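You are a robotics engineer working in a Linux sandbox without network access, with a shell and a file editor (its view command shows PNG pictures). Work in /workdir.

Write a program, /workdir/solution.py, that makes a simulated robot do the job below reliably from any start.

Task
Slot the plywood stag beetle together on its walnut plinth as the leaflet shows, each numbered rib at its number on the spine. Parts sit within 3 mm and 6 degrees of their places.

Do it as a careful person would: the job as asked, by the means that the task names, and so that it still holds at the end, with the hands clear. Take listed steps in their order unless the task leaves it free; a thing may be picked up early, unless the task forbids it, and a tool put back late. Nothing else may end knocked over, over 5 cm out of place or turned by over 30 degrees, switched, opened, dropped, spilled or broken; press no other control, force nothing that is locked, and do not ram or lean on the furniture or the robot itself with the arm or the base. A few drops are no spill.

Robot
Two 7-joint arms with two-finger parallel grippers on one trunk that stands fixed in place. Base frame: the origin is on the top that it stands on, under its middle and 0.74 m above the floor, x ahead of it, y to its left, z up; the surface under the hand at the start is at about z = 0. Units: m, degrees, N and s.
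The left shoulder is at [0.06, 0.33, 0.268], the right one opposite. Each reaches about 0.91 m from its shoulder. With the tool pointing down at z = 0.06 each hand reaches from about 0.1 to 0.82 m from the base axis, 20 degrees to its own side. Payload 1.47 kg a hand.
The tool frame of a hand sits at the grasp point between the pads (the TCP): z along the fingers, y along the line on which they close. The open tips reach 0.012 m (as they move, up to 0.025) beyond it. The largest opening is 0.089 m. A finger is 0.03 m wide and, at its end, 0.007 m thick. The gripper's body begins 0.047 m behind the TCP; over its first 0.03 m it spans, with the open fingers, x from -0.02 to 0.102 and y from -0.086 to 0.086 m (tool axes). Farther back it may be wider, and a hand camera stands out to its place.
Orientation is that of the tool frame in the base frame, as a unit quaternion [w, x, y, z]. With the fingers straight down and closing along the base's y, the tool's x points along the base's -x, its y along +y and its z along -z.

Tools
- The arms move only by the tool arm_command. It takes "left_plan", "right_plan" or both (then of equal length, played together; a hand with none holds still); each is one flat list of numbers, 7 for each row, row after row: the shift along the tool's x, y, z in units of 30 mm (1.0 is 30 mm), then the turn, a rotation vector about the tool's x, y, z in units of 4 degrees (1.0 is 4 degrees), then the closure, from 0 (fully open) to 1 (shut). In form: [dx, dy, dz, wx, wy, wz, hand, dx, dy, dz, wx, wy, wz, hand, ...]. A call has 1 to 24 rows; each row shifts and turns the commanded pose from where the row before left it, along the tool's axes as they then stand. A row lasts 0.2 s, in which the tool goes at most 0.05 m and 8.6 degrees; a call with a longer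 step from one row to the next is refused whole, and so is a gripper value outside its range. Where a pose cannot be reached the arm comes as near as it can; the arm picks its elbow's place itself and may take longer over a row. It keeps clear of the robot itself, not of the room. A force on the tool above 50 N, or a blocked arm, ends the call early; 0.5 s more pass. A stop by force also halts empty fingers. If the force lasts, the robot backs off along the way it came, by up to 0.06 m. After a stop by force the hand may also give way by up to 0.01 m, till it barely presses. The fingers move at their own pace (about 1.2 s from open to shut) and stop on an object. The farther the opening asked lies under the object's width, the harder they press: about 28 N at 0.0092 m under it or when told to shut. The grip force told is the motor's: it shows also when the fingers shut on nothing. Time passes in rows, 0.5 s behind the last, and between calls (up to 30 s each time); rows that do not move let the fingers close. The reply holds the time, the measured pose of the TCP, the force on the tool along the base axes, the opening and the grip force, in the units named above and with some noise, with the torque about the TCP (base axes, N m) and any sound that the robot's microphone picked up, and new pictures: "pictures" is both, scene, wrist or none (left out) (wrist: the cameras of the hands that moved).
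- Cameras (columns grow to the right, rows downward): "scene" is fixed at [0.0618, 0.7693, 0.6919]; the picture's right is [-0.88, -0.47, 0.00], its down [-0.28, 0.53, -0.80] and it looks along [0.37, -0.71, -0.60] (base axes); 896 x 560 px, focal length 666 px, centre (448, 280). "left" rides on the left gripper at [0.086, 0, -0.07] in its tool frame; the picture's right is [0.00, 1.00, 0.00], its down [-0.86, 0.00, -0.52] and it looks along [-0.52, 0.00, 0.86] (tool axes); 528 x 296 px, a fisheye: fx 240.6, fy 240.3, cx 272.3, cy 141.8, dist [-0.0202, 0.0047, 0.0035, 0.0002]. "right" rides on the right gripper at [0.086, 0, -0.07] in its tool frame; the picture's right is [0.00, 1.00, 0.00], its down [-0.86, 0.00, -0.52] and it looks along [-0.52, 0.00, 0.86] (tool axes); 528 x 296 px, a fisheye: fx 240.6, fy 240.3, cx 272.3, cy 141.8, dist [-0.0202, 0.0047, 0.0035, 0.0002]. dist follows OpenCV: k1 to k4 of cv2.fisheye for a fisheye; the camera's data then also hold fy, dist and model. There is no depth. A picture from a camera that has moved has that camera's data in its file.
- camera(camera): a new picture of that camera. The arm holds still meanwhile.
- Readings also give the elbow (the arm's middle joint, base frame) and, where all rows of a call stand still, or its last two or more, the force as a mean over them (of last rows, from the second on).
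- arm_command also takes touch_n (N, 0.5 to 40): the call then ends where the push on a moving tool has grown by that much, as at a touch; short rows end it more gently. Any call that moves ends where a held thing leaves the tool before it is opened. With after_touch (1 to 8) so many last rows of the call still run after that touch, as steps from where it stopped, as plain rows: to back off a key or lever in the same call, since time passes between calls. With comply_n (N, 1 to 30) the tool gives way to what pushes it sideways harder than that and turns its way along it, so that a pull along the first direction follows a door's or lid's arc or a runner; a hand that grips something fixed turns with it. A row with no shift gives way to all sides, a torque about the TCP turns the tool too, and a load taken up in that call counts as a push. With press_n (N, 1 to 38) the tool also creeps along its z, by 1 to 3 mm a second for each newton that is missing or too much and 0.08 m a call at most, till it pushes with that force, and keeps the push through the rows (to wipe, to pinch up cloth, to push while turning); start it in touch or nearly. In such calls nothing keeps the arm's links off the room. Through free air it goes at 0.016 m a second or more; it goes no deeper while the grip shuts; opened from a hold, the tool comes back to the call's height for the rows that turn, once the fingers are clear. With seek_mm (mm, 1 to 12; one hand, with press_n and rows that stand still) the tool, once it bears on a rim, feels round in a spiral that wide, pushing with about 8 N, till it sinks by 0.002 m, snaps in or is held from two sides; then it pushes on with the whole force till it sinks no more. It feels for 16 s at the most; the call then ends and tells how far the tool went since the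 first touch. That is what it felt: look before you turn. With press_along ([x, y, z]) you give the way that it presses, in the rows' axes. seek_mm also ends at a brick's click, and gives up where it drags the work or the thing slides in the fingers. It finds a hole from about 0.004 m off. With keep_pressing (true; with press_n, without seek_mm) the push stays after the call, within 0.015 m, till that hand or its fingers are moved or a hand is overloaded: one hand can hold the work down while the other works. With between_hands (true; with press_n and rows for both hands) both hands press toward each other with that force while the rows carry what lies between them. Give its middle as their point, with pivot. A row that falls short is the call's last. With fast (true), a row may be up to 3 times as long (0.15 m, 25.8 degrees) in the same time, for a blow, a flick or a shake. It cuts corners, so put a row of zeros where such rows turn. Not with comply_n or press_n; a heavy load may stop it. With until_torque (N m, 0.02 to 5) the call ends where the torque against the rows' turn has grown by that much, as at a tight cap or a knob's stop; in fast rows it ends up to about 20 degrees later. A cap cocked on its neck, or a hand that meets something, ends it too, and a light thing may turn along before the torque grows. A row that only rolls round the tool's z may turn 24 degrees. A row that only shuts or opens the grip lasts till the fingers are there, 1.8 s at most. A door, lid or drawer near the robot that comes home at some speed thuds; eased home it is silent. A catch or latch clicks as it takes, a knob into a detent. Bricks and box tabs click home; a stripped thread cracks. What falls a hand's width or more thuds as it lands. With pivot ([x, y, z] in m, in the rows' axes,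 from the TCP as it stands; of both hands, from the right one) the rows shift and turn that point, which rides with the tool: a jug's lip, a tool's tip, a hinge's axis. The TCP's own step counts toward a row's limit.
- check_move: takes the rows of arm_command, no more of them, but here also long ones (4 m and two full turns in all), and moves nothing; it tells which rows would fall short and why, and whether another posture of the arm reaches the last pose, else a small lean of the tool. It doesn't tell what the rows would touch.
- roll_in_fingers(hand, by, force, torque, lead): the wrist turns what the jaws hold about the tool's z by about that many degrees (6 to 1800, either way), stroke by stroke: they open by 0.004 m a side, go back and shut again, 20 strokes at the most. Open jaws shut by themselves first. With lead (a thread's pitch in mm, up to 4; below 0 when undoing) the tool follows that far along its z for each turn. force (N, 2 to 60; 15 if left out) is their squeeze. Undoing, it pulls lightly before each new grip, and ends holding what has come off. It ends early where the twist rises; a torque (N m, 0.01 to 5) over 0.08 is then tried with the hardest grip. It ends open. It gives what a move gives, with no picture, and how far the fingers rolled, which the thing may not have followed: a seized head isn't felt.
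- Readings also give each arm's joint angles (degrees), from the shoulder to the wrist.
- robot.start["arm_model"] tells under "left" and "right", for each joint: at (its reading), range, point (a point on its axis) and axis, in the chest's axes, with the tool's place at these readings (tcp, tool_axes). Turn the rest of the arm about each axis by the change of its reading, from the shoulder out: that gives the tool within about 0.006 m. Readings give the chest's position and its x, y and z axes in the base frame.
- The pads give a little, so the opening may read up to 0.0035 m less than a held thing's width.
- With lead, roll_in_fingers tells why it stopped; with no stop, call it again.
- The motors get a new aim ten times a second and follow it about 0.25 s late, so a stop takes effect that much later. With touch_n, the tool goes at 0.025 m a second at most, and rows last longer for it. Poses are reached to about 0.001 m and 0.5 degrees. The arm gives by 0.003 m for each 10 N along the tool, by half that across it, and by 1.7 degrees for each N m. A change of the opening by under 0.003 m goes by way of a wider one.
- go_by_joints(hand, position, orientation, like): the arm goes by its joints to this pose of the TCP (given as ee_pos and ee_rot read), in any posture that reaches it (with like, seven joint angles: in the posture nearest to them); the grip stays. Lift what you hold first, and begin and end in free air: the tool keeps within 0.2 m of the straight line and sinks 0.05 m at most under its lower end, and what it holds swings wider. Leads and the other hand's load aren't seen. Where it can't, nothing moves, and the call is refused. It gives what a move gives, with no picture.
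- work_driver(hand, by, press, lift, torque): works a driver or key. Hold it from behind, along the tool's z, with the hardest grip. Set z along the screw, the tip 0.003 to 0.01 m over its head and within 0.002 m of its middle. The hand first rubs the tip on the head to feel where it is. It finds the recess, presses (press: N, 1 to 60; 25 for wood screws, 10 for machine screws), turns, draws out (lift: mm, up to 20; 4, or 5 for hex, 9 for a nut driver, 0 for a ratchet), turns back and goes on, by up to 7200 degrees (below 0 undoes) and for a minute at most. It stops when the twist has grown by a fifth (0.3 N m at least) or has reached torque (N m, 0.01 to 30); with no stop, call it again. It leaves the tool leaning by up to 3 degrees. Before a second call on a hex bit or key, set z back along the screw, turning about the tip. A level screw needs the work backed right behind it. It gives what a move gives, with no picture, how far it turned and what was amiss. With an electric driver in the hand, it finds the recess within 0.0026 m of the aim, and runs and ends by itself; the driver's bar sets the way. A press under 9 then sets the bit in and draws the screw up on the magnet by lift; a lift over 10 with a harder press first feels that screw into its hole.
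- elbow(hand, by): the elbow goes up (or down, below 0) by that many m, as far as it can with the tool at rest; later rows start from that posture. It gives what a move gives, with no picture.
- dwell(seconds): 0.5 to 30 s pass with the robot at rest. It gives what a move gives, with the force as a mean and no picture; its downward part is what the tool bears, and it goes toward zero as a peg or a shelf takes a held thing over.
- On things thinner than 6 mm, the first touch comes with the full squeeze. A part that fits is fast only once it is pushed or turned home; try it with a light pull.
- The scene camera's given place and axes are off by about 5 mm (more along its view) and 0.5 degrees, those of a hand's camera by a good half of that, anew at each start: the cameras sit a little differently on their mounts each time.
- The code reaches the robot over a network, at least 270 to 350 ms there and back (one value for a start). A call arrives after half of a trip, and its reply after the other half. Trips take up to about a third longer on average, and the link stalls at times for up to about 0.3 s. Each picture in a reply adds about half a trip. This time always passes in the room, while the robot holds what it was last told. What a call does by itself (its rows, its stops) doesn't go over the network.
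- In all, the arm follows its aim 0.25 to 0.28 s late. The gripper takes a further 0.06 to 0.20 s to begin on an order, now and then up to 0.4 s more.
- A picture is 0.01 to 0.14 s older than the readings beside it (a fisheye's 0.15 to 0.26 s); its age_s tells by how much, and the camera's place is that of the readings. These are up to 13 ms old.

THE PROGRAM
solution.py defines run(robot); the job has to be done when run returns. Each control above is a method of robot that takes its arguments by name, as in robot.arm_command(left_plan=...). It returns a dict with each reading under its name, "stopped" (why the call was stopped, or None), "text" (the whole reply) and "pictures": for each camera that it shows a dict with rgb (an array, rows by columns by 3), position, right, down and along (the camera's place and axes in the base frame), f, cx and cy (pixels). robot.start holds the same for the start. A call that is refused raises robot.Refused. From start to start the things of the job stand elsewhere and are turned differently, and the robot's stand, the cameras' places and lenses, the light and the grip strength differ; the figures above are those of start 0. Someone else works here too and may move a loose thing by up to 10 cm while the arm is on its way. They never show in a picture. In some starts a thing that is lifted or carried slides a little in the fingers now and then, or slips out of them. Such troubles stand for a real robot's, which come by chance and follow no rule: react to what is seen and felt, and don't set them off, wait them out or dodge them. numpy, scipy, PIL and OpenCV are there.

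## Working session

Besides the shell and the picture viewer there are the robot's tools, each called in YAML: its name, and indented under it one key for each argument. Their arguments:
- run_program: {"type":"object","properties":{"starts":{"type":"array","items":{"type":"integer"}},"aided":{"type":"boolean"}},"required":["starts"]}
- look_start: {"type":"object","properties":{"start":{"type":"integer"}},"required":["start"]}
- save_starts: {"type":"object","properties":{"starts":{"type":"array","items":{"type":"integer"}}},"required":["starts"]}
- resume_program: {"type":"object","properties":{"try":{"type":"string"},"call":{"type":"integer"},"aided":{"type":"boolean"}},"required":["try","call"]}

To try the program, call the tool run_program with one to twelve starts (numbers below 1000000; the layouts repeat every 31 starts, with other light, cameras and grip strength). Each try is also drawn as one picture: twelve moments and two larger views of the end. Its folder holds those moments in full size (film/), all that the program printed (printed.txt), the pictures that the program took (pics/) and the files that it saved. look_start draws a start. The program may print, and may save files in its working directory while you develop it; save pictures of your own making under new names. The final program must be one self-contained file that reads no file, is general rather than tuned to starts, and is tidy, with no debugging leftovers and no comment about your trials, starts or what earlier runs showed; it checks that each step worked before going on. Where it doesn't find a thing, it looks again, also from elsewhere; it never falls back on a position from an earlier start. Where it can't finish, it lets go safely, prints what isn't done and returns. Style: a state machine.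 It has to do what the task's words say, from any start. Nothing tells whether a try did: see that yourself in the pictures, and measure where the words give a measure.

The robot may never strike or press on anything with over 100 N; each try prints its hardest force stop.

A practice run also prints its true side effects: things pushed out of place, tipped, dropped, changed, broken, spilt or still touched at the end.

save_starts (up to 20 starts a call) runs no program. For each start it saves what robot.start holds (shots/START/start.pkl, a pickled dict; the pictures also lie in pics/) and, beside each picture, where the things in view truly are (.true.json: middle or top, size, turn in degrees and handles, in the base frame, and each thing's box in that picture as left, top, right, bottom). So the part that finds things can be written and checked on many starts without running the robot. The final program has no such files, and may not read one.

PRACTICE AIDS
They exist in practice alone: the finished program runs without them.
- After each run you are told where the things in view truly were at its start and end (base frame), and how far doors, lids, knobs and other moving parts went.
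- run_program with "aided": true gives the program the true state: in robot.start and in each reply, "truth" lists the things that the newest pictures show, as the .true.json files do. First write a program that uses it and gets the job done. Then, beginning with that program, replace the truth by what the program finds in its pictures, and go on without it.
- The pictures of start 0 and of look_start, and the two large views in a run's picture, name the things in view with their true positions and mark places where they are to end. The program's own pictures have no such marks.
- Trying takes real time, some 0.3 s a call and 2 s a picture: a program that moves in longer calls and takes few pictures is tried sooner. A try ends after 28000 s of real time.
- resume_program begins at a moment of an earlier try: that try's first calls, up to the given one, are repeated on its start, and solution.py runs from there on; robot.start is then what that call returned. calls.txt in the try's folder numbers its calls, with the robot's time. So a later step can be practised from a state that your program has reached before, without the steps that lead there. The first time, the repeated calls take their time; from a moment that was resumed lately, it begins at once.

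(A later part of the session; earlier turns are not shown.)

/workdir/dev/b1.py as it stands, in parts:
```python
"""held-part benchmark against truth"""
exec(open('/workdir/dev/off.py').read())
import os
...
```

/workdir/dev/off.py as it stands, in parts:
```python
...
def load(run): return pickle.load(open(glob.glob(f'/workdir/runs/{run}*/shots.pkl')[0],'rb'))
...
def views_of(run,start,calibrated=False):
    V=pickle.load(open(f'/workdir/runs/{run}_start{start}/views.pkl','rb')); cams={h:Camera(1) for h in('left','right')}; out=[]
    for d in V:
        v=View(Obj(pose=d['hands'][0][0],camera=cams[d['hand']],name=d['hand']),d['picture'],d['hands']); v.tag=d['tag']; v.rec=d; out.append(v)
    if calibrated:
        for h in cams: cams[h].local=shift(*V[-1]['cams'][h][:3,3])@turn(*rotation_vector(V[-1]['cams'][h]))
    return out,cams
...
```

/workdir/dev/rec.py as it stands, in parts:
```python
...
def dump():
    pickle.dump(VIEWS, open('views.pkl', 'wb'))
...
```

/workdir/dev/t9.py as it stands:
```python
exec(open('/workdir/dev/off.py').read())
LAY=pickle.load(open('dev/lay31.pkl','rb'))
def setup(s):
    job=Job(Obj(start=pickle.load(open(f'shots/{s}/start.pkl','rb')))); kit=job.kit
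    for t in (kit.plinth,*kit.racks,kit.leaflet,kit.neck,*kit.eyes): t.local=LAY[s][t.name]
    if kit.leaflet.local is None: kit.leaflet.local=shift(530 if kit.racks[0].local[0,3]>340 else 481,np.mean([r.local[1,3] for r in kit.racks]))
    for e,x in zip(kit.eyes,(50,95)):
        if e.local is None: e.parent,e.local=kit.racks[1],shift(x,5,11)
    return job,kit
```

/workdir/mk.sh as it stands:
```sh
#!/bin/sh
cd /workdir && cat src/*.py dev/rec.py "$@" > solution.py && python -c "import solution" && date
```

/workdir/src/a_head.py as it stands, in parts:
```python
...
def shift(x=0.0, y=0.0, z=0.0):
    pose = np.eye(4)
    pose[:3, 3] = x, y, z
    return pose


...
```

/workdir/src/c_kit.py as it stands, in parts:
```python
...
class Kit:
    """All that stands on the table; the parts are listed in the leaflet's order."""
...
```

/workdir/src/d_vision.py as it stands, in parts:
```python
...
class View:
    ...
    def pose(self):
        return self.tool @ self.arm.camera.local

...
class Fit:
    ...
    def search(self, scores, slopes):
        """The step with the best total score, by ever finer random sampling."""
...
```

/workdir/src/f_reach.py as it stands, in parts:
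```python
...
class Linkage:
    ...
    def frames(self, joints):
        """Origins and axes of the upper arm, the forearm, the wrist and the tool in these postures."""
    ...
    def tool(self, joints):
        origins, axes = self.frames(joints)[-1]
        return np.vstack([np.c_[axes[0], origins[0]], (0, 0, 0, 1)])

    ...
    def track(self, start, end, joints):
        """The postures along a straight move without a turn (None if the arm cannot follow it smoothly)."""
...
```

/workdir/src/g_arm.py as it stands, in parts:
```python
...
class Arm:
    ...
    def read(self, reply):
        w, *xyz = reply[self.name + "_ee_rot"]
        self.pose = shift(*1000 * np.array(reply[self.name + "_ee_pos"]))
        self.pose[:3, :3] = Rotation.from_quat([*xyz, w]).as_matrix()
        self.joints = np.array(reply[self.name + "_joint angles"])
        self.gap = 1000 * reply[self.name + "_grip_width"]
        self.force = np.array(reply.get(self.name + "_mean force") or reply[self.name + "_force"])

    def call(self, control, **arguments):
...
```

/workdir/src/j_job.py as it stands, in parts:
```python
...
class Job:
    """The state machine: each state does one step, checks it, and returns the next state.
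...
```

```bash
cd /workdir; cat > dev/taps2.py <<'E'
import glob,re,sys
import numpy as np
run,pat=sys.argv[1],sys.argv[2]
for f in sorted(glob.glob(f'/workdir/runs/{run}_start*/log.txt'),key=lambda f:int(re.search(r'start(\d+)',f)[1])):
    s=re.search(r'start(\d+)',f)[1]; B=open(f).read().split('\n== ')
    if len(sys.argv)>3 and s not in sys.argv[3].split(','): continue
    for b,n in zip(B,B[1:]):
        if b.startswith('insert') and re.search(pat,b.split('\n')[0]):
            L=[l for l in b.split('\n') if 'touch_n' in l]
            R=[[np.array(x.split(),float) for x in re.findall(r'\[([-\d. e+]+)\]',l)[:3]] for l in b.split('\n')[1:] if ' at ' in l]
            nominal=R[0][0]-R[0][1]
            T=[[np.array(x.split(),float) for x in re.findall(r'\[([-\d. e+]+)\]',l)[:3]] for l in L]
            print('s'+s,b.split('\n')[0][7:],'FAIL' if n.startswith('recover') else 'ok',' '.join('(%.1f,%.1f,%.1f|%.0f)'%(*(t[0]-nominal+(0,0,3)),t[2][2]) for t in T))
E
python dev/taps2.py 019 'wide|title' 
```

```text
s0 wide leg arch ok (-0.3,-0.1,-11.8|-0)
s1 wide leg arch ok (0.2,-0.0,-1.2|0) (0.0,0.3,-1.7|-1) (0.5,-1.2,-0.3|0) (0.5,0.5,-1.4|-0) (-0.6,0.4,-3.1|-0) (-0.5,0.4,-7.4|-2) (-0.1,0.5,-10.4|-1) (-0.2,0.4,-11.5|-0)
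s1 title plate ok (-0.1,0.6,-0.4|1) (0.0,-0.5,-0.3|0) (-0.1,-0.1,-0.6|0) (1.4,1.0,-1.5|1) (-0.8,-1.1,-0.3|0) (1.1,-0.1,-5.8|-2) (0.9,-0.1,-10.6|1) (0.9,-0.1,-10.7|1) (0.4,-0.4,-11.4|0)
s2 wide leg arch ok (-0.3,0.4,-0.8|-0) (0.1,-0.3,-0.7|-1) (-0.5,-0.1,0.0|0) (0.6,-0.4,-0.8|-0) (-0.6,0.7,-0.2|0) (1.1,-1.1,-0.2|-0) (0.0,0.6,-6.6|-1) (-0.2,0.2,-9.6|-0) (0.0,0.2,-11.0|1)
s2 title plate ok (0.2,-0.1,-10.4|0)
s2 title plate ok (0.2,0.7,-10.0|0)
s2 title plate ok (-0.4,-0.1,-10.0|0)
s3 wide leg arch ok (-0.1,0.3,-1.2|1) (0.0,0.4,-2.0|-0) (0.2,-0.2,-1.8|0) (0.8,0.3,-0.7|0) (-1.0,0.2,-1.9|-0) (-0.3,0.7,-12.7|0)
s3 title plate FAIL (0.5,-0.3,-1.8|0) (-0.0,0.0,-1.3|-0) (-0.5,-0.5,-1.5|0) (0.8,0.5,-0.9|1) (-1.2,-0.3,-0.8|0) (0.5,-0.1,-1.7|0) (1.0,0.4,-1.1|-0) (-0.2,-0.7,-1.6|0) (-0.0,0.0,-1.5|-1)
s3 title plate ok (0.2,-0.9,-12.0|2)
s4 wide leg arch ok (0.0,0.1,-0.4|-0) (-0.3,-0.4,0.1|0) (0.9,-0.9,0.1|0) (-0.1,0.1,-2.3|-1) (-0.3,0.4,-7.9|-1) (-0.2,0.3,-11.8|2)
s4 title plate ok (-0.6,0.1,-1.1|-0) (0.5,-0.1,-1.1|-1) (0.1,-0.2,-11.8|2)
s5 wide leg arch ok (-0.2,0.0,-1.5|-0) (0.8,-0.4,-0.2|-0) (-0.4,-0.2,-1.5|0) (0.4,0.2,-10.8|0)
s5 title plate FAIL (-0.4,0.3,-1.5|-1) (0.0,-0.3,-1.7|0) (0.9,-0.8,-1.1|-0) (-0.6,-0.1,-1.4|0) (-0.8,0.0,-1.7|1) (1.6,-0.1,-0.7|1) (-0.8,0.7,-1.0|1) (-0.9,0.0,-1.8|1) (0.7,-0.5,-1.0|1)
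s5 title plate ok (-0.2,-0.1,-1.7|0) (0.0,0.0,-12.0|0)
s8 wide leg arch FAIL (0.3,-0.3,-1.0|-1) (-0.6,0.3,0.0|1) (1.1,-1.2,-1.0|-0) (-0.3,0.9,-0.4|-0) (-0.3,-0.0,-0.2|0) (0.6,-1.2,-1.1|0) (0.5,0.7,-1.5|-0) (-1.4,-0.6,0.0|1) (1.0,1.3,-0.1|0)
s8 wide leg arch ok (0.4,0.0,-11.7|2)
s8 title plate ok (0.0,0.3,-0.9|0) (-0.2,-0.1,-11.6|2)
s9 wide leg arch ok (0.5,0.0,-0.6|0) (-0.2,-0.3,-12.2|0)
s10 wide leg arch FAIL (0.7,0.0,-1.3|-1) (0.0,-0.4,0.0|0) (0.1,-0.3,-0.1|0) (0.0,0.4,-0.7|1) (-0.5,0.0,0.6|1) (0.6,-1.1,-1.0|-0) (-0.1,1.4,-1.0|1) (-0.1,-1.5,-0.4|1) (0.7,-0.1,-1.1|0)
s10 wide leg arch ok (0.6,-0.2,0.1|0) (-0.4,0.2,-1.0|0) (0.5,-1.0,0.0|1) (0.3,0.5,-0.7|1) (-0.5,0.8,-11.4|1)
s12 wide leg arch ok (0.2,0.9,-1.8|-0) (-0.1,-0.7,-0.1|0) (-0.1,-1.7,0.1|1) (0.3,1.0,-0.2|0) (-0.3,-0.2,-4.8|1) (-0.2,0.3,-11.5|-0)
s12 title plate FAIL (-0.4,-0.3,-1.2|-0) (-0.2,0.3,-1.4|-1) (1.8,-0.9,-0.2|1) (-1.0,0.2,-0.8|0) (0.6,0.8,-1.1|1) (-0.1,-0.4,-1.1|1) (0.7,0.7,-1.2|0) (-1.2,-1.3,-0.4|-0) (1.0,0.7,-1.1|0)
s12 title plate FAIL (0.0,-0.5,-0.7|0) (0.8,0.3,-1.0|0) (-0.4,0.0,-1.8|-0) (0.2,0.4,-1.4|0) (-0.6,-0.4,-1.2|1) (0.7,-0.2,-0.8|-0) (0.0,1.6,-0.5|1) (-0.9,-1.5,-0.3|0) (1.6,0.5,-0.1|0)
s12 title plate ok (0.4,-0.7,-0.8|0) (0.6,0.8,-0.1|-0) (0.0,-0.4,-8.4|-1) (0.1,-0.4,-11.6|-0)
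s13 wide leg arch ok (0.1,-0.3,-2.3|0) (0.2,0.2,-12.4|-0)
```

```bash
cd /workdir; cat > dev/taps3.py <<'E'
"""final offset of the TCP from the nominal, in the plinth's axes"""
exec(open('/workdir/dev/off.py').read())
import re,collections
run=sys.argv[1]; D=collections.defaultdict(list)
for f in sorted(glob.glob(f'/workdir/runs/{run}_start*/log.txt')):
    s=re.search(r'start(\d+)',f)[1]; B=open(f).read().split('\n== ')
    V=pickle.load(open(f.replace('log.txt','views.pkl'),'rb')); P=V[-1]['state']['plinth'][1]
    for b,n in zip(B,B[1:]):
        if b.startswith('insert') and not n.startswith('recover'):
            g=lambda l:[np.array(x.split(),float) for x in re.findall(r'\[([-\d. e+]+)\]',l)[:3]]
            R=[g(l) for l in b.split('\n')[1:] if ' at ' in l]; T=[g(l) for l in b.split('\n') if 'touch_n' in l]
            nominal=R[0][0]-R[0][1]
            D[b.split('\n')[0][7:]].append(np.r_[(T[-1][0]-nominal+np.r_[0.15*T[-1][2][:2],3])@P[:3,:3],T[0][0][2]-T[-1][0][2]])
K={p.name:p.goal.stroke for p in Kit().parts}
for k,v in D.items():
    v=np.array(v); v[:,2]+=K[k]; print('%-16s'%k,np.median(v,0)[:3],v.std(0)[:3],'first stop',v[:,3].round())
E
python dev/taps3.py 019
```

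```text
wide leg arch    [-0.19 -0.08  0.3 ] [0.23 0.39 0.54] first stop [ 0. 10. 12. 10. 10. 10. 12. 11.  9.  0. 12.]
medium leg arch  [ 0.18 -0.01  0.3 ] [0.39 0.42 0.57] first stop [12. 11. 10. 12. 12. 12.  7.  0.  9.  9. 10.]
narrow leg arch  [ 0.14 -0.06 -0.1 ] [0.32 0.25 0.37] first stop [10.  0. 12.  0.  0. 11. 11.  4. 10. 11.  0.]
spine            [-0.59  0.08  0.4 ] [0.35 0.32 0.44] first stop [10.  0. 10.  0.  0.  0.  0. 10.  0.  0. 10.]
rib 1            [-0.12 -0.09  0.4 ] [0.59 0.62 0.3 ] first stop [5. 4. 5. 4. 4. 4. 4. 4. 5. 4. 5.]
rib 2            [-0.07 -0.    0.5 ] [0.36 0.78 0.41] first stop [13. 12. 13. 12. 14. 13. 14. 12. 12. 12. 12.]
rib 3            [-0.05 -0.01  0.9 ] [0.6  0.28 0.26] first stop [19. 18. 18. 19. 18. 19. 19. 18. 19. 18. 20.]
rib 4            [-0.34 -0.08  0.  ] [0.41 0.51 0.57] first stop [21. 20. 22. 22. 22. 21. 21. 21. 21. 22. 21.]
rib 5            [-0.29 -0.09  1.3 ] [0.46 0.43 0.53] first stop [25. 25. 24. 24. 25. 23. 25. 25. 23. 25. 24.]
rib 6            [-0.26  0.06  0.1 ] [0.43 0.27 0.16] first stop [21. 21. 22. 22. 20. 21. 21. 22. 22. 21. 22.]
rib 7            [-0.13  0.25  0.7 ] [0.61 0.48 0.79] first stop [15. 16. 15. 16. 16. 19. 16. 16. 16. 16. 18.]
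rib 8            [-0.27 -0.09  0.6 ] [0.41 0.63 6.99] first stop [11. 14. 12. 14. 14.  0. 13. 12. 12. 12. 11. 15.]
neck             [-0.09  0.29 -0.3 ] [0.44 0.48 0.43] first stop [ 0.  0.  0.  0.  0.  0. 11.  0.  0.]
left wing rail   [-0.35  0.31  1.  ] [0.72 0.99 0.31] first stop [10. 10. 11. 19.  9. 25.  9. 10.  9.]
right wing rail  [-0.18 -0.11  0.9 ] [0.53 0.69 0.35] first stop [10. 10. 10. 10.  9. 10. 10.  9. 21.]
head             [-0.03 -0.13  0.45] [0.56 0.34 0.2 ] first stop [11. 11. 19. 18. 12. 10. 19. 19.]
left eye         [ 0.21 -0.12 -0.8 ] [0.39 0.62 0.54] first stop [0. 0. 0. 5. 3. 0. 0.]
right eye        [ 0.26 -0.11 -1.  ] [0.36 0.52 0.4 ] first stop [0. 0. 0. 0. 0. 4. 0.]
title plate      [-0.05  0.05  0.4 ] [0.31 0.43 0.78] first stop [11. 11.  0.  0.  0.  0. 11. 10. 11.]
feeler           [-0.08 -0.21  0.6 ] [0.6  0.64 0.52] first stop [5. 5. 5. 6. 6. 4.]
```

```bash
cd /workdir; cat dev/t20.py; python dev/t20.py 019 2>&1 | cut -c1-230 | awk '!s[$0]++' | head -60; grep -h REFUSED runs/019_*/log.txt | cut -c1-200 | sed 's/{.*//' | sort | uniq -c
```

```text
"""refused swings: python dev/t20.py RUN"""
exec(open('/workdir/dev/t9.py').read())
import re
job,kit=setup(1); A={'l':job.arms[0],'r':job.arms[1]}
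rows=[]
for f in sorted(glob.glob(f'runs/{sys.argv[1]}_start*/log.txt')):
    s=int(re.search(r'start(\d+)',f)[1]); q={}; P={}; seen=set(); n=0
    for l in open(f):
        m=re.match(r'\s+#(\d+) t=\d+ (\w) (\w+) .*?at \[(.*?)\].*gap ([\d.]+) (\[.*?\])?',l)
        if l.startswith('=='): st=l[3:-1]
        if m:
            h=m[2]; P[h]=np.fromstring(m[4],sep=' '); A[h].gap=float(m[5]); n=0
            if m[6]: q[h]=np.fromstring(m[6][1:-1],sep=' ')
        elif 'REFUSED' in l:
            a=eval(l[l.index('{'):]); h=a['hand'][0]; o='r' if h=='l' else 'l'; like=np.array(a['like']); n+=1
            key=(tuple(q.get(h,[])),tuple(like.round(-1)))
            if n>1 or key in seen or len(q)<2: continue
            seen.add(key)
            def now(h):
                T=A[h].linkage.tool(q[h]); t=A[h].linkage.track(T,shift(*(P[h]-T[:3,3]))@T,q[h]); return q[h] if t is None else t[-1]
            sw=A[h].balls(np.linspace(now(h),like,30)); 
            print(s,st,h,P[h].round(),now(h).round(),'->',(1000*np.array(a['position'])).round(),like.round(),'self %.0f %.0f %.0f'%(A[h].self_room(sw[:1]),A[h].self_room(sw),A[h].self_room(sw[-1:])),'other %.0f'%A[o].gap_to(sw,now(o)))
10 align spine l [258. 528. 330.] [-44. -39.  -1. 134.  -1.  85.   1.] -> [195. 307. 234.] [-50. -59.  -0. 163.  27. 108.  42.] self 189 8 8 other 72
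10 align spine l [330. 624. 274.] [-48. -16.   1. 126.  -0.  69.  21.] -> [195. 307. 234.] [-50. -59.  -0. 163.  27. 108.  42.] self 220 8 8 other 72
10 carry neck l [198. 394. 191.] [  1. -26.  -1. 152. 165. -62. 129.] -> [457.  98. 300.] [ 37. -28.  -1. 150.  82.   7.  64.] self 27 27 131 other 360
10 carry neck l [442. 380. 303.] [ 19. -30.  -1. 145. 123. -33.  94.] -> [474.  90. 388.] [ 37. -31.  -1. 144.  82.   7.  62.] self 151 151 158 other 355
10 carry neck l [319. 317. 282.] [ 19. -15.  -1. 125. 165. -70.  94.] -> [509. -10. 445.] [ 45. -15.   0. 125.  82.   0.  47.] self 140 110 152 other 306
10 carry neck l [318. 317. 291.] [ 19. -15.  -1. 124. 165. -72.  93.] -> [578. 105. 453.] [ 32. -15.  -0. 124.  82.  -1.  70.] self 141 75 83 other 375
10 carry neck l [319. 318. 282.] [ 19. -15.  -1. 125. 165. -70.  94.] -> [466.  14. 390.] [ 46. -23.  -1. 137.  82.   3.  47.] self 139 139 185 other 310
10 carry neck l [318. 317. 290.] [ 19. -15.  -1. 124. 165. -71.  93.] -> [452. -23. 478.] [ 46. -24.  -1. 129.  82.  11.  46.] self 140 128 210 other 309
10 carry neck l [318. 317. 281.] [ 19. -15.  -1. 125. 165. -70.  95.] -> [509. -11. 445.] [ 45. -15.   0. 125.  82.   0.  47.] self 139 111 153 other 306
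10 carry neck l [318. 316. 290.] [ 19. -15.  -1. 124. 165. -71.  94.] -> [577. 104. 453.] [ 32. -15.  -0. 124.  82.  -1.  70.] self 141 76 83 other 374
10 carry neck l [319. 315. 282.] [ 19. -15.  -1. 125. 165. -70.  93.] -> [508. -12. 445.] [ 45. -15.   0. 125.  82.   0.  46.] self 140 111 154 other 305
10 carry neck l [319. 315. 282.] [ 19. -15.  -1. 125. 165. -70.  93.] -> [465.  13. 390.] [ 46. -23.  -1. 137.  82.   3.  47.] self 140 140 185 other 310
10 carry neck l [318. 315. 289.] [ 19. -15.  -1. 124. 165. -71.  93.] -> [451. -24. 478.] [ 46. -24.  -1. 129.  82.  11.  46.] self 141 129 210 other 308
10 carry neck l [318. 316. 290.] [ 19. -15.  -1. 124. 165. -71.  93.] -> [577. 103. 453.] [ 32. -15.  -0. 124.  82.  -1.  70.] self 141 76 84 other 373
10 carry neck l [319. 315. 282.] [ 19. -15.  -0. 125. 165. -70.  92.] -> [507. -13. 445.] [ 45. -15.   0. 125.  82.   0.  46.] self 140 112 154 other 304
10 carry neck l [319. 315. 282.] [ 19. -15.  -0. 125. 165. -70.  92.] -> [464.  13. 390.] [ 46. -23.  -1. 137.  82.   3.  46.] self 140 140 185 other 310
10 carry neck l [318. 315. 290.] [ 19. -15.  -1. 124. 165. -71.  92.] -> [451. -25. 478.] [ 46. -24.  -1. 129.  82.  11.  46.] self 141 129 210 other 308
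10 carry neck l [318. 315. 289.] [ 19. -15.  -1. 124. 165. -71.  92.] -> [577. 103. 453.] [ 32. -15.  -0. 124.  82.  -1.  69.] self 141 76 84 other 373
10 carry neck l [318. 315. 282.] [ 18. -15.   0. 125. 165. -70.  93.] -> [508. -12. 445.] [ 45. -15.   0. 125.  82.   0.  46.] self 139 111 153 other 305
10 carry neck l [318. 315. 290.] [ 18. -15.   0. 124. 165. -71.  93.] -> [577. 103. 453.] [ 32. -15.  -0. 124.  83.  -1.  69.] self 141 76 84 other 373
10 carry neck l [318. 315. 282.] [ 18. -15.   0. 125. 165. -70.  93.] -> [464.  13. 391.] [ 46. -23.  -1. 137.  82.   3.  46.] self 139 139 185 other 309
10 carry neck l [318. 315. 290.] [ 18. -15.   0. 124. 165. -71.  93.] -> [451. -24. 478.] [ 46. -24.  -1. 129.  82.  11.  46.] self 141 129 210 other 308
10 hand_over neck l [515. 231. 398.] [ 31. -28.   1. 141.  93. -21. 122.] -> [321.  32. 280.] [ 47. -40.   0. 158.  18.  27. 153.] self 149 98 98 other 327
10 hand_over neck l [515. 231. 398.] [ 31. -28.   1. 141.  93. -21. 122.] -> [359.  32. 280.] [ 24. -11.   2. 126.  40.  73.  71.] self 149 131 207 other 366
10 hand_over neck l [515. 231. 398.] [ 31. -28.   1. 141.  93. -21. 122.] -> [340.  37. 280.] [ 33. -29.   0. 145.  42.  50.  99.] self 149 145 153 other 366
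10 hand_over neck l [515. 231. 398.] [ 31. -28.   1. 141.  93. -21. 122.] -> [311.  27. 276.] [  56.  -41.    1.  160.  -57.   29. -151.] self 149 90 90 other 244
10 hand_over neck l [515. 231. 398.] [ 31. -28.   1. 141.  93. -21. 122.] -> [349.  38. 276.] [ 31. -32.   1. 152.  62.  43.  38.] self 149 124 124 other 366
10 hand_over neck l [515. 231. 398.] [ 31. -28.   1. 141.  93. -21. 122.] -> [340.  25. 294.] [ 43. -19.  -1. 128.  10.  63. 129.] self 149 139 213 other 317
10 hand_over neck l [515. 231. 398.] [ 31. -28.   1. 141.  93. -21. 122.] -> [340.  42. 262.] [ 22. -28.   0. 155.  78.  57.  62.] self 149 112 112 other 366
10 finish neck l [515. 231. 398.] [ 31. -28.   1. 141.  93. -21. 122.] -> [272. 542. 330.] [-45. -35.  -0. 131.  -0.  84.  -0.] self 149 106 204 other 282
12 carry rib 4 l [462.  94. 317.] [ 16. -29.  10. 149. -82.   8. 128.] -> [254. 227. 190.] [   1.  -23.   12.  145. -164.  -54.  110.] self 138 75 75 other 343
12 carry rib 4 l [562.  74. 445.] [ 18. -15.   1. 125. -83.  -1. 119.] -> [290. 210. 282.] [  13.  -15.    0.  125. -165.  -70.  110.] self 101 101 143 other 382
12 carry rib 4 l [579. 110. 445.] [ 14. -15.   1. 125. -82.  -1. 117.] -> [292. 215. 282.] [  12.  -15.    0.  125. -165.  -70.  113.] self 84 84 143 other 382
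12 carry rib 4 l [584. 123. 445.] [ 13. -15.   1. 125. -82.  -0. 113.] -> [290. 210. 282.] [  13.  -15.    0.  125. -165.  -70.  110.] self 79 79 143 other 381
12 carry rib 4 l [584. 123. 445.] [ 13. -15.   1. 125. -82.  -0. 113.] -> [254. 227. 190.] [   1.  -23.   12.  145. -164.  -54.  110.] self 79 75 75 other 363
12 align right wing rail l [258. 528. 330.] [-44. -39.  -1. 134.  -0.  85.  -0.] -> [208. 335. 264.] [-62. -60.  -0. 159.  30. 110.  48.] self 189 20 20 other 77
12 align right wing rail l [297. 651. 273.] [-52. -15.  -1. 125.  -1.  70.  26.] -> [208. 335. 264.] [-62. -60.  -0. 159.  30. 110.  48.] self 221 20 20 other 77
13 carry neck r [ 193. -449.  322.] [-85. -78.  -2. 156.  29.  98. -80.] -> [ 258. -109.  190.] [ 57. -26.   1. 147. -13.  67. 128.] self 67 67 144 other 139
2 carry title plate l [ 362. -104.  190.] [ 57.  10.   2. 112. -12.  54.  72.] -> [412. -77. 344.] [ 32. -14.   8. 133. -88.  -0. 111.] self 162 162 199 other 229
2 carry title plate l [422. -87. 426.] [ 32. -17.   9. 128. -85.  -0. 107.] -> [199. 222. 240.] [   8.  -41.   13.  148. -166.  -64.  151.] self 214 37 37 other 260
2 carry title plate l [422. -87. 426.] [ 32. -17.   9. 128. -85.  -0. 107.] -> [199. 222. 190.] [   9.  -39.   14.  155. -165.  -55.  149.] self 214 22 22 other 262
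2 carry title plate l [496. -26. 445.] [ 30. -15.   1. 125. -82.  -1. 129.] -> [264. 171. 282.] [  23.  -15.    0.  125. -165.  -70.  149.] self 162 140 140 other 304
2 carry title plate l [531.  19. 445.] [ 23. -15.   2. 125. -82.  -1. 140.] -> [272. 181. 282.] [  20.  -15.    0.  125. -165.  -70.  151.] self 132 132 140 other 334
2 carry title plate l [531.  19. 445.] [ 23. -15.   2. 125. -82.  -1. 140.] -> [199. 222. 190.] [   9.  -39.   14.  155. -165.  -55.  149.] self 132 22 22 other 323
2 carry title plate l [538.  32. 444.] [ 22. -15.   2. 125. -83.   0. 145.] -> [264. 171. 282.] [  23.  -15.    0.  125. -165.  -70.  149.] self 122 122 140 other 325
2 carry title plate l [550.  50. 445.] [ 22. -15.  -0. 125. -83.   0. 148.] -> [272. 181. 282.] [  20.  -15.    0.  125. -165.  -70.  151.] self 109 109 140 other 343
2 carry title plate l [550.  50. 445.] [ 22. -15.  -0. 125. -83.   0. 148.] -> [199. 222. 190.] [   9.  -39.   14.  155. -165.  -55.  149.] self 109 22 22 other 333
2 carry title plate l [554.  58. 445.] [ 18. -15.   2. 125. -83.  -2. 151.] -> [272. 181. 282.] [  20.  -15.    0.  125. -165.  -70.  151.] self 104 104 140 other 346
2 carry title plate l [554.  58. 445.] [ 18. -15.   2. 125. -83.  -2. 151.] -> [199. 222. 190.] [   9.  -39.   14.  155. -165.  -55.  149.] self 104 22 22 other 336
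2 carry title plate l [550.  53. 445.] [ 19. -15.   2. 125. -82.  -0. 149.] -> [264. 171. 282.] [  23.  -15.    0.  125. -165.  -70.  149.] self 108 108 140 other 330
2 carry title plate l [555.  60. 445.] [ 18. -15.   3. 125. -83.  -1. 150.] -> [272. 181. 282.] [  20.  -15.    0.  125. -165.  -70.  151.] self 103 103 140 other 346
2 carry title plate l [620. 314. 321.] [ 31.  -9. -21. 130.  88.  -1.  79.] -> [246. 185. 190.] [ 86. -18. -39. 138. 166. -57.  13.] self 32 32 51 other 328
2 carry title plate l [550. 264. 334.] [ -6. -22.   3. 144. -74.  -3.  54.] -> [199. 222. 190.] [   9.  -39.   14.  155. -165.  -55.  149.] self 106 22 22 other 358
2 carry title plate l [458. 359. 273.] [ -3. -15.  -2. 125.   0.  70.  60.] -> [603. 178. 445.] [  8. -15.   0. 125. -82.   0. 105.] self 151 24 61 other 377
2 carry title plate l [544. 206. 392.] [  2. -27.   7. 140. -83.   7. 105.] -> [199. 222. 190.] [   9.  -39.   14.  155. -165.  -55.  149.] self 114 22 22 other 358
2 carry title plate l [453. 266. 273.] [  8. -15.   1. 125.   0.  70. 105.] -> [576. 103. 445.] [ 16. -15.   0. 125. -82.   0. 127.] self 151 34 86 other 380
2 carry title plate l [446. 229. 272.] [ 15. -14.  -0. 124.  -0.  71. 128.] -> [513.  99. 485.] [ 11. -28.   6. 132. -83.  -1. 140.] self 162 70 150 other 375
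2 carry title plate l [446. 229. 273.] [ 15. -15.  -0. 125.  -0.  70. 128.] -> [571.  91. 445.] [ 17. -15.   0. 125. -82.   0. 140.] self 162 39 88 other 384
2 carry title plate l [446. 229. 273.] [ 15. -15.  -0. 125.  -0.  70. 128.] -> [517. 129. 393.] [ 12. -27.   7. 140. -82.   8. 139.] self 162 85 138 other 375
2 carry title plate l [515. 113. 440.] [  9. -28.   8. 136. -86.   1. 141.] -> [199. 222. 240.] [   8.  -41.   13.  148. -166.  -64.  151.] self 145 37 37 other 331
    554    REFUSED go_by_joints it found no way there; nothing moved 
```

```bash
cd /workdir; cat > dev/t21.py <<'E'
import glob,re,sys,numpy as np
for f in sorted(glob.glob(f'runs/{sys.argv[1]}_start*/log.txt')):
    s=int(re.search(r'start(\d+)',f)[1]); q={}; T=0; seen=set()
    for l in open(f):
        m=re.match(r'\s+#(\d+) t=(\d+) (\w) (\w+) .*?at \[(.*?)\].*gap ([\d.]+) (\[.*?\])?',l)
        if l.startswith('=='): st=l[3:-1]
        if m:
            h=m[3]
            if m[7]:
                n=np.fromstring(m[7][1:-1],sep=' ')
                if h in q and (n[5]>-5)!=(q[h][5]>-5) and (st,tuple(n[4:6].round(-1))) not in seen:
                    seen.add((st,tuple(n[4:6].round(-1)))); print(s,'#'+m[1],st,h,'gap',m[6],q[h][4:],'->',n[4:],'dt',int(m[2])-T)
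                q[h]=n
            T=int(m[2])
E
python dev/t21.py 019 | awk '$0 !~ /gap (88|89|20|13)/' | head -40; grep -n "grip neck" -A6 runs/019_start10/log.txt | cut -c1-170 | head -12; sed -n 1,3p runs/019_start10/calls.txt
```

```text
10 #353 approach neck l gap 19.9 [81. 11. 64.] -> [162. -42. 138.] dt 3
2 #622 carry title plate l gap 76.2 [  9.  29. -36.] -> [-79.  -7.  59.] dt 3
2 #623 carry title plate l gap 76.2 [-79.  -7.  59.] -> [-0. 70. 59.] dt 5
558:== grip neck
559-   #355 t=820 l r13 {'touch_n': 4} at [199.1 394.2  32.2] err [ 0.4 -0.5 -0.6] F [-0.5  0.1 -0.3] gap 19.9 
560-   #356 t=821 l r1  at [199.1 394.3  32.3] err [ 0.4 -0.4 -0.5] F [-0.3 -0.2  0.1] gap 6.1 
561-   #357 t=824 l r8  at [198.1 394.8  92.1] err [-0.6  0.1 -0.7] F [-0.1  0.4 -0.2] gap 6.1 
562-== carry neck
563-   #358 t=826 r go  at [ 356.7 -254.   286.5] err [ 0.2 -0.3 -0.2] F [-1.   0.2  1.1] gap 12.9 [ 28. -49.  -2. 152. -21.  63. -58.]
564-   #359 t=829 r go  at [ 257.1 -528.2  330.1] err [-0.9 -0.2  0.1] F [0.7 0.4 0.1] gap 12.9 [-44. -39.  -1. 134.  -0.  85.   1.]
1 3.6 s go_by_joints
2 6.9 s go_by_joints
3 8.1 s arm_command
```

```bash
cd /workdir; grep -n " 82[0-9]\.\| 83[0-9]\." runs/019_start10/calls.txt | head -12; cat > dev/e30.py <<'E'

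def run(robot):
    job = Job(robot); a = job.arms[0]
    print(a.joints, a.gap)
    def go(*q):
        q = np.array(q, float); pose = a.linkage.tool(q); before = a.joints.round()
        x, y, z, w = Rotation.from_matrix(pose[:3, :3]).as_quat().tolist()
        try:
            r = a.call("go_by_joints", hand=a.name, position=(pose[:3, 3] / 1000).tolist(), orientation=[w, x, y, z], like=q.tolist())
            a.aim = pose
            print('ok ', before[3:], '->', q[3:], 'got', a.joints.round(), 't %.0f' % r['time']); return True
        except robot.Refused as e:
            print('REF', before[3:], '->', q[3:]); return False
    F = (10, -20, 0, 135)
    home = lambda: go(*F, 165, -65, 90)
    home()
    for w in [(0, 70), (45, -25), (135, 25), (165, 25), (165, 5), (0, -40), (60, -60), (100, -60)]:
        if go(*F, *w, 90): home()
    for path in ([(165, -40), (165, -15), (165, 10), (165, 35), (130, 40), (100, 40), (70, 40), (30, 50), (0, 70)],):
        for w in path: go(*F, *w, 90)
    for w in [(0, 30), (0, 0), (0, -30), (40, -40), (70, -40), (100, -40), (130, -50), (165, -65)]: go(*F, *w, 90)
E
./mk.sh dev/e30.py
```

```text
356:356 821.3 s arm_command
357:357 823.8 s arm_command
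358:358 826.4 s go_by_joints
359:359 828.9 s go_by_joints
360:360 830.7 s arm_command
361:361 832.4 s arm_command
362:362 834.4 s go_by_joints
363:363 837.5 s go_by_joints
364:364 839.0 s arm_command
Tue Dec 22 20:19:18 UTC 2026
```

resume_program:
  try: "019_start10"
  call: 359

```text
start 10: the program ran to its end; ended at 882 s after 31 calls; force stops 0; side effects: beetle neck is still touched; picture: runs/020_start10/film.png
truly, at the start (base frame, m): walnut plinth middle [0.204, 0.148, 0.012], turned -163.0 degrees; wide leg arch middle [0.477, 0.464, 0.036], turned -89.0 degrees; medium leg arch middle [0.48, 0.591, 0.035], turned -89.0 degrees; narrow leg arch middle [0.437, 0.464, 0.035], turned -89.0 degrees; shell rib middle [0.31, 0.589, 0.022], turned -89.0 degrees; shell rib middle [0.317, 0.463, 0.026], turned -89.0 degrees; shell rib middle [0.378, 0.589, 0.03], turned -89.0 degrees; shell rib middle [0.446, 0.59, 0.032], turned -89.0 degrees; shell rib middle [0.397, 0.464, 0.033], turned -89.0 degrees; shell rib middle [0.412, 0.59, 0.032], turned -89.0 degrees; chest rib middle [0.357, 0.463, 0.028], turned -89.0 degrees; chest rib middle [0.344, 0.589, 0.026], turned -89.0 degrees; neck piece middle [0.186, 0.418, 0.012], turned -60.0 degrees; feeler piece middle [0.277, 0.462, 0.023], turned -89.0 degrees; spine piece middle [0.463, -0.157, 0.042], turned -90.0 degrees; wing rail middle [0.418, -0.093, 0.026], turned -90.0 degrees
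truly, at the end (base frame, m): walnut plinth middle [0.204, 0.148, 0.012], turned -163.0 degrees; wide leg arch middle [0.273, 0.168, 0.042], turned 107.0 degrees; medium leg arch middle [0.21, 0.149, 0.041], turned -74.0 degrees; narrow leg arch middle [0.142, 0.129, 0.041], turned 106.0 degrees; shell rib middle [0.305, 0.177, 0.088], turned -72.0 degrees; shell rib middle [0.283, 0.171, 0.092], turned 107.0 degrees; shell rib middle [0.262, 0.165, 0.095], turned 109.0 degrees; shell rib middle [0.241, 0.159, 0.097], turned -71.0 degrees; shell rib middle [0.22, 0.152, 0.098], turned -71.0 degrees; shell rib middle [0.199, 0.146, 0.097], turned 106.0 degrees; chest rib middle [0.174, 0.139, 0.094], turned 109.0 degrees; chest rib middle [0.153, 0.133, 0.092], turned 106.0 degrees; neck piece middle [0.293, 0.377, 0.215], turned -106.0 degrees; feeler piece middle [0.276, 0.462, 0.023], turned -89.0 degrees; spine piece middle [0.199, 0.146, 0.082], turned -164.0 degrees; wing rail middle [0.418, -0.093, 0.026], turned -90.0 degrees
k  [135. 165. -65.  90.] -> [135. 165.  25.  90.] got [ 10. -20.   0. 135. 165.  25.  90.] t 834
ok  [135. 165.  25.  90.] -> [135. 165. -65.  90.] got [  8. -20.   1. 135. 166. -65.  89.] t 837
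ok  [135. 166. -65.  89.] -> [135. 165.   5.  90.] got [ 10. -20.   0. 135. 164.   5.  91.] t 840
ok  [135. 164.   5.  91.] -> [135. 165. -65.  90.] got [  8. -20.   2. 135. 165. -65.  90.] t 842
REF [135. 165. -65.  90.] -> [135.   0. -40.  90.]
ok  [135. 165. -65.  90.] -> [135.  60. -60.  90.] got [  9. -20.   1. 135.  60. -60.  90.] t 846
ok  [135.  60. -60.  90.] -> [135. 165. -65.  90.] got [ 12. -20.  -1. 135. 165. -65.  90.] t 849
ok  [135. 165. -65.  90.] -> [135. 100. -60.  90.] got [  8. -20.   2. 135. 100. -60.  90.] t 851
ok  [135. 100. -60.  90.] -> [135. 165. -65.  90.] got [ 10. -20.  -0. 135. 165. -65.  90.] t 853
ok  [135. 165. -65.  90.] -> [135. 165. -40.  90.] got [ 11. -20.  -1. 135. 164. -40.  91.] t 855
ok  [135. 164. -40.  91.] -> [135. 165. -15.  90.] got [ 10. -20.   0. 135. 163. -15.  93.] t 856
ok  [135. 163. -15.  93.] -> [135. 165.  10.  90.] got [  8. -20.   2. 135. 164.  10.  92.] t 858
ok  [135. 164.  10.  92.] -> [135. 165.  35.  90.] got [  8. -20.   2. 135. 165.  35.  90.] t 860
ok  [135. 165.  35.  90.] -> [135. 130.  40.  90.] got [ 10. -20.   0. 135. 131.  40.  90.] t 861
ok  [135. 131.  40.  90.] -> [135. 100.  40.  90.] got [  9. -20.   1. 135. 100.  40.  91.] t 863
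ok  [135. 100.  40.  91.] -> [135.  70.  40.  90.] got [ 10. -20.   0. 135.  70.  40.  90.] t 865
ok  [135.  70.  40.  90.] -> [135.  30.  50.  90.] got [  9. -20.   1. 135.  30.  50.  90.] t 867
ok  [135.  30.  50.  90.] -> [135.   0.  70.  90.] got [  9. -20.   1. 135.   0.  70.  90.] t 868
ok  [135.   0.  70.  90.] -> [135.   0.  30.  90.] got [  8. -20.   2. 135.   2.  30.  89.] t 870
ok  [135.   2.  30.  89.] -> [135.   0.   0.  90.] got [  9. -20.   1. 135.   4.   0.  86.] t 872
ok  [135.   4.   0.  86.] -> [135.   0. -30.  90.] got [ 10. -20.  -0. 135.  -1. -30.  91.] t 874
ok  [135.  -1. -30.  91.] -> [135.  40. -40.  90.] got [ 10. -20.   0. 135.  39. -40.  90.] t 875
ok  [135.  39. -40.  90.] -> [135.  70. -40.  90.] got [  9. -20.   0. 135.  70. -40.  90.] t 877
ok  [135.  70. -40.  90.] -> [135. 100. -40.  90.] got [ 10. -20.  -0. 135. 100. -40.  90.] t 879
ok  [135. 100. -40.  90.] -> [135. 130. -50.  90.] got [ 11. -20.  -0. 135. 130. -50.  91.] t 880
ok  [135. 130. -50.  91.] -> [135. 165. -65.  90.] got [ 11. -20.  -1. 135. 165. -65.  90.] t 882
```

```bash
cd /workdir; head -9 runs/020_start10/printed.txt; cat dev/t9.py; cat dev/sim.py
```

```text
[ -2.6 -10.8   5.1 158.9 162.1 -41.6 137. ] 5.8
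ok  [159. 162. -42. 137.] -> [135. 165. -65.  90.] got [ 10. -20.   0. 135. 165. -65.  90.] t 825
REF [135. 165. -65.  90.] -> [135.   0.  70.  90.]
REF [135. 165. -65.  90.] -> [135.  45. -25.  90.]
ok  [135. 165. -65.  90.] -> [135. 135.  25.  90.] got [ 12. -20.  -1. 135. 136.  25.  89.] t 828
ok  [135. 136.  25.  89.] -> [135. 165. -65.  90.] got [  9. -20.   1. 135. 165. -65.  90.] t 831
ok  [135. 165. -65.  90.] -> [135. 165.  25.  90.] got [ 10. -20.   0. 135. 165.  25.  90.] t 834
ok  [135. 165.  25.  90.] -> [135. 165. -65.  90.] got [  8. -20.   1. 135. 166. -65.  89.] t 837
ok  [135. 166. -65.  89.] -> [135. 165.   5.  90.] got [ 10. -20.   0. 135. 164.   5.  91.] t 840
exec(open('/workdir/dev/off.py').read())
LAY=pickle.load(open('dev/lay31.pkl','rb'))
def setup(s):
    job=Job(Obj(start=pickle.load(open(f'shots/{s}/start.pkl','rb')))); kit=job.kit
    for t in (kit.plinth,*kit.racks,kit.leaflet,kit.neck,*kit.eyes): t.local=LAY[s][t.name]
    if kit.leaflet.local is None: kit.leaflet.local=shift(530 if kit.racks[0].local[0,3]>340 else 481,np.mean([r.local[1,3] for r in kit.racks]))
    for e,x in zip(kit.eyes,(50,95)):
        if e.local is None: e.parent,e.local=kit.racks[1],shift(x,5,11)
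    return job,kit
"""kinematic dry run: python dev/sim.py STARTS"""
__name__='x'
exec(open('/workdir/dev/t9.py').read())
import os
class Fake:
    class Refused(Exception): pass
    def __init__(s,start):
        s.start=start; s.t=0; s.n=0
        s.lk={'left':Linkage(1),'right':Linkage(-1)}
        s.q={h:np.array(start[h+'_joint angles']) for h in s.lk}; s.T={h:read_pose(start,h) for h in s.lk}; s.gap={h:88 for h in s.lk}
    def reply(s):
        r={'stopped':None,'pictures':{}}
        for h in s.lk:
            x,y,z,w=Rotation.from_matrix(s.T[h][:3,:3]).as_quat(); C=s.T[h]@CAMERA_MOUNT
            r.update({h+'_ee_rot':[w,x,y,z],h+'_ee_pos':s.T[h][:3,3]/1000,h+'_joint angles':s.q[h],h+'_grip_width':s.gap[h]/1000,h+'_force':[0,0,0]})
            r['pictures'][h]={**s.start['pictures'][h],'right':C[:3,0],'down':C[:3,1],'along':C[:3,2]}
        return r
    def arm_command(s,**a):
        h='left' if 'left_plan' in a else 'right'; s.t+=0.9
        for row in np.reshape(a[h+'_plan'],(-1,7)):
            T=s.T[h]@shift(*row[:3]*30)@turn(*row[3:6]*4); s.t+=0.2
            if np.abs(row[:6]).max()>1e-6:
                S=np.vstack([s.lk[h].solutions(T),s.lk[h].nearby(T,s.q[h])]); d=np.linalg.norm(S-s.q[h],axis=1)
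                if d.min(initial=99)>35: print('  short',job.part and job.part.name,T[:3,3].round()); break
                s.q[h]=S[d.argmin()]; s.T[h]=T
            g=np.interp(-row[6],-np.array((1,0.93,0.8,0.5,0.3,0)),(0,5.9,18.1,44.1,61.9,88.9))
            if g>0: s.gap[h]=g; s.shut=s.__dict__.get('shut',{}); s.shut[h]=0
            elif not s.shut[h]:
                st=job.stance if job.stance.arm.name==h else job.stance.taker; s.gap[h]=st.grasp.width; s.shut[h]=1
        return s.reply()
    def go_by_joints(s,hand,position,orientation,like):
        T=shift(*1000*np.array(position)); T[:3,:3]=Rotation.from_quat([*orientation[1:],orientation[0]]).as_matrix()
        s.t+=1.5+np.abs(s.q[hand]-like).max()/60; s.n+=1
        s.T[hand]=T; s.q[hand]=np.array(like); return s.reply()
def stub(self,*a):
    self.agreement={t:np.ones(50,bool) for t in self.watched}; return self
Fit.run=stub
def survey(self):
    self.overview(); self.circle_plinth(12)
Scout.forget=lambda *a:None
Scout.survey=survey
_ins=Job.insert
def ins(self):
    st=self.stance
    if st.seat is not self.part.goal: print('  stand',self.part.name,st.arm.name,st.seat.base.name,st.seat.place[:2,3])
    elif st.cost+self.grasp.cost>9: print('  hard',self.part.name,st.arm.name,round(st.cost),st.joints.round())
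    return _ins(self)
Job.insert=ins
_ho=Job.hand_over
def ho(self):
    print('  handover',self.part.name,self.stance.arm.name,round(self.stance.cost)); return _ho(self)
Job.hand_over=ho
for s in map(int,sys.argv[1:]):
    job,kit=setup(s); R=Fake(job.arms[0].robot.start)
    for a in job.arms: a.robot=R
    exec(os.environ.get('PRE',''))
    t0=time.time(); print('start',s); job.run(); print('  sim %.0f s, %d swings, cpu %.0f'%(R.t,R.n,time.time()-t0),flush=True)
```

```bash
cd /workdir; cat > dev/t22.py <<'E'
exec(open('/workdir/dev/t9.py').read())
import re
job,kit=setup(1); A={'l':job.arms[0],'r':job.arms[1]}
C=[]
for f in sorted(glob.glob(f'runs/019_start*/log.txt'))+['runs/020_start10/log.txt']:
    q={}; P={}; seen=set(); G={}; st='carry'
    for l in open(f):
        m=re.match(r'\s+#(\d+) t=\d+ (\w) (\w+) .*?at \[(.*?)\].*gap ([\d.]+) (\[.*?\])?',l)
        if l.startswith('=='): st=l[3:-1]
        def now(h):
            T=A[h].linkage.tool(q[h]); t=A[h].linkage.track(T,shift(*(P[h]-T[:3,3]))@T,q[h]); return q[h] if t is None else t[-1]
        def add(h,like,ok):
            if h in q and st.startswith(('carry','hand_over')) and (abs(G[h]-6)<.6 or abs(G[h]-76)<.6 or abs(G[h]-54)<.6):
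                key=(tuple(q[h].round(-1)),tuple(like.round(-1)),ok)
                if key not in seen: seen.add(key); C.append((h,now(h),like,ok))
        if m:
            h=m[2]
            if m[6]: n=np.fromstring(m[6][1:-1],sep=' '); add(h,n,1); q[h]=n
            P[h]=np.fromstring(m[4],sep=' '); G[h]=float(m[5])
        elif 'REFUSED' in l:
            a=eval(l[l.index('{'):]); add(a['hand'][0],np.array(a['like']),0)
pickle.dump(C,open('/tmp/sw.pkl','wb'))
R=[]
for h,a,b,ok in C:
    o,ax=A[h].linkage.frames(np.linspace(a,b,21))[-1]
    g=ax[:,2,:]; ang=lambda u,v:np.degrees(np.arccos(np.clip(u@v,-1,1)))
    r=Rotation.from_matrix(ax); d=(r[0].inv()*r[-1]).as_rotvec(); sl=r[0]*Rotation.from_rotvec(np.linspace(0,1,21)[:,None]*d)
    z=ax[:,:,2]
    R.append((ok,np.degrees((sl.inv()*r).magnitude().max()),np.minimum(ang(g,g[0]),ang(g,g[-1])).max(),(ang(g,g[0])+ang(g,g[-1])-ang(g[0],g[-1])).max(),ang(g,g[0]).max(),ang(g[0],g[-1]),np.minimum(ang(z,z[0]),ang(z,z[-1])).max(),np.linalg.norm(o-np.linspace(o[0],o[-1],21),axis=1).max(),*a[4:],*b[4:]))
R=np.array(R).round().astype(int)
print('ok slerp mintilt excess maxtilt endtilt minz stray'); print(R[R[:,0]==0][:45]); K=R[R[:,0]==1]; print(K[np.argsort(-K[:,2])[:22]])
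E
python dev/t22.py
```

```text
ok slerp mintilt excess maxtilt endtilt minz stray
[[   0  178   33   25   45   45   46  158  165  -62  129   82    7   64]
 [   0    2   23    3   45   45   28   50  123  -33   94   82    7   62]
 [   0    3   27    8   47   47   30   75  123  -33   94   62   19   70]
 [   0    4   35   10   62   62   42  113  123  -33   94   61   30   47]
 [   0    6   41   23   62   62   46  142  165  -70   94   82    0   47]
 [   0   10   38   18   59   59   44  123  165  -72   93   82   -1   70]
 [   0    6   39   23   57   57   46  141  165  -70   94   82    3   47]
 [   0    6   42   25   61   61   48  150  165  -70   94   82    7   47]
 [   0   10   38   18   58   58   44  122  165  -70   94   82    0   71]
 [   0    6   41   24   62   62   46  142  165  -70   95   82    0   47]
 [   0   10   38   18   59   59   44  122  165  -71   94   82   -1   70]
 [   0    6   41   23   62   62   46  142  165  -70   93   82    0   46]
 [   0   10   37   18   58   58   44  121  165  -70   92   82    0   70]
 [   0   11   18    4   35   35   29   80   93  -21  122   18   27  153]
 [   0   23   35    8   67   67   47  159   93  -21  122    0   70  138]
 [   0   21   37   13   67   67   44  154   93  -21  122    0   70  123]
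 [   0    7   23   13   36   35   45  112   93  -21  122   40   73   71]
 [   0   17   43   22   67   67   44  152   93  -21  122    0   70   97]
 [   0    5   21    7   35   35   35   82   93  -21  122   42   50   99]
 [   0   19   40   17   67   67   45  154   93  -21  122    0   70  111]
 [   0    5   21    8   35   35   36   84   93  -21  122   41   51  100]
 [   0  179  101  153  130   64   22  132   93  -21  122  -57   29 -151]
 [   0  176   60   66   90   67   49  163   93  -21  122    0   70  -14]
 [   0  176   60   67   91   67   49  163   93  -21  122    0   70  -16]
 [   0   10   32    3   64   64   32   56   93  -21  122   62   43   38]
 [   0   15   46   28   67   67   44  154   93  -21  122    0   70   80]
 [   0   18   29    9   56   56   43  140   93  -21  122   10   63  129]
 [   0   21   36   12   67   67   47  157   93  -21  122    0   70  126]
 [   0   10   12    2   23   23   35   54   93  -21  122   78   57   62]
 [   0   17   44   24   67   67   44  151   93  -21  122    0   70   92]
 [   0    8   11    1   23   23   36   55   93  -21  122   75   59   67]
 [   0   11   31   12   52   52   31   81  -82    8  128 -164  -54  110]
 [   0   14   31   13   52   52   32   92  -82    8  128 -165  -63  112]
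 [   0   15   26   10   46   46   38  110  -82    8  128 -165  -70  119]
 [   0   17   31   14   52   52   34  102  -82    8  128 -165  -71  113]
 [   0   13   34   14   56   56   38   93  -83   -1  119 -165  -70  110]
 [   0   13   33   12   56   56   38   96  -83   -1  119 -165  -70  116]
 [   0   13   33   13   56   56   38   97  -82   -1  117 -165  -70  113]
 [   0   13   33   13   56   56   39  101  -82    0  113 -165  -70  110]
 [   0   10   34   11   62   62   36   89  -82    0  113 -164  -54  110]
 [   0   13   36   12   62   62   38   96  -82    0  113 -165  -63  112]
 [   0   16   34   13   62   62   39  103  -82    0  113 -165  -71  113]
 [   0   29   22   43   37   16   25   95   29   98  -80  -13   67  128]
 [   0   29   22   43   37   16   26   88   29   98  -80  -13   76  127]
 [   0   13   25    1   51   51   28   81  -12   54   72  -88    0  111]]
[[   1    2   46    4   90   90   46  100   60  -60   90  165  -65   90]
 [   1    1   46    4   89   89   46   99  165  -65   90   60  -60   90]
 [   1    1   44    0   87   87   45   76  165   25   90  166  -65   89]
 [   1    0   44    1   87   87   45   76  165  -65   90  165   25   90]
 [   1   10   43   26   61   61   33   93    0   62 -122   84    3  -56]
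 [   1   31   42   20   70   66   38  132  -83   -1  150    7   38  -34]
 [   1   14   40   10   71   71   40  110  -86    1  141    0   70  140]
 [   1   14   39   11   70   70   39  105    0   70  127  -83   -1  119]
 [   1   13   38    8   70   70   38  106    0   70  149  -80   -1  148]
 [   1   15   38   10   69   69   39  111  -85    0  107    0   70  109]
 [   1   13   38    8   70   70   39  107  -83    0  148    0   70  149]
 [   1   14   38    8   69   69   39  107  -82   -1  129    0   70  129]
 [   1   14   38    8   70   70   39  109  -82   -1  117    0   70  117]
 [   1   14   38   18   61   61   38   80  -82    0  113   -4   70  148]
 [   1   14   38    8   70   70   39  109  -83   -1  119    0   70  119]
 [   1   14   38    8   70   70   39  106    0   70  118  -83    0  118]
 [   1   14   38    8   70   70   39  109  -82   -1  140    0   70  139]
 [   1   13   38    9   70   70   38  105    0   70  117  -81    0  112]
 [   1    6   38    2   76   76   45   87  165  -65   90  136   25   89]
 [   1    6   38    2   76   76   45   88  134   26   90  165  -65   90]
 [   1   15   37    7   72   72   40  109    0   70  128  -84    2  140]
 [   1   13   37    8   66   66   37   96  -83    7  105    0   70  105]]
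```

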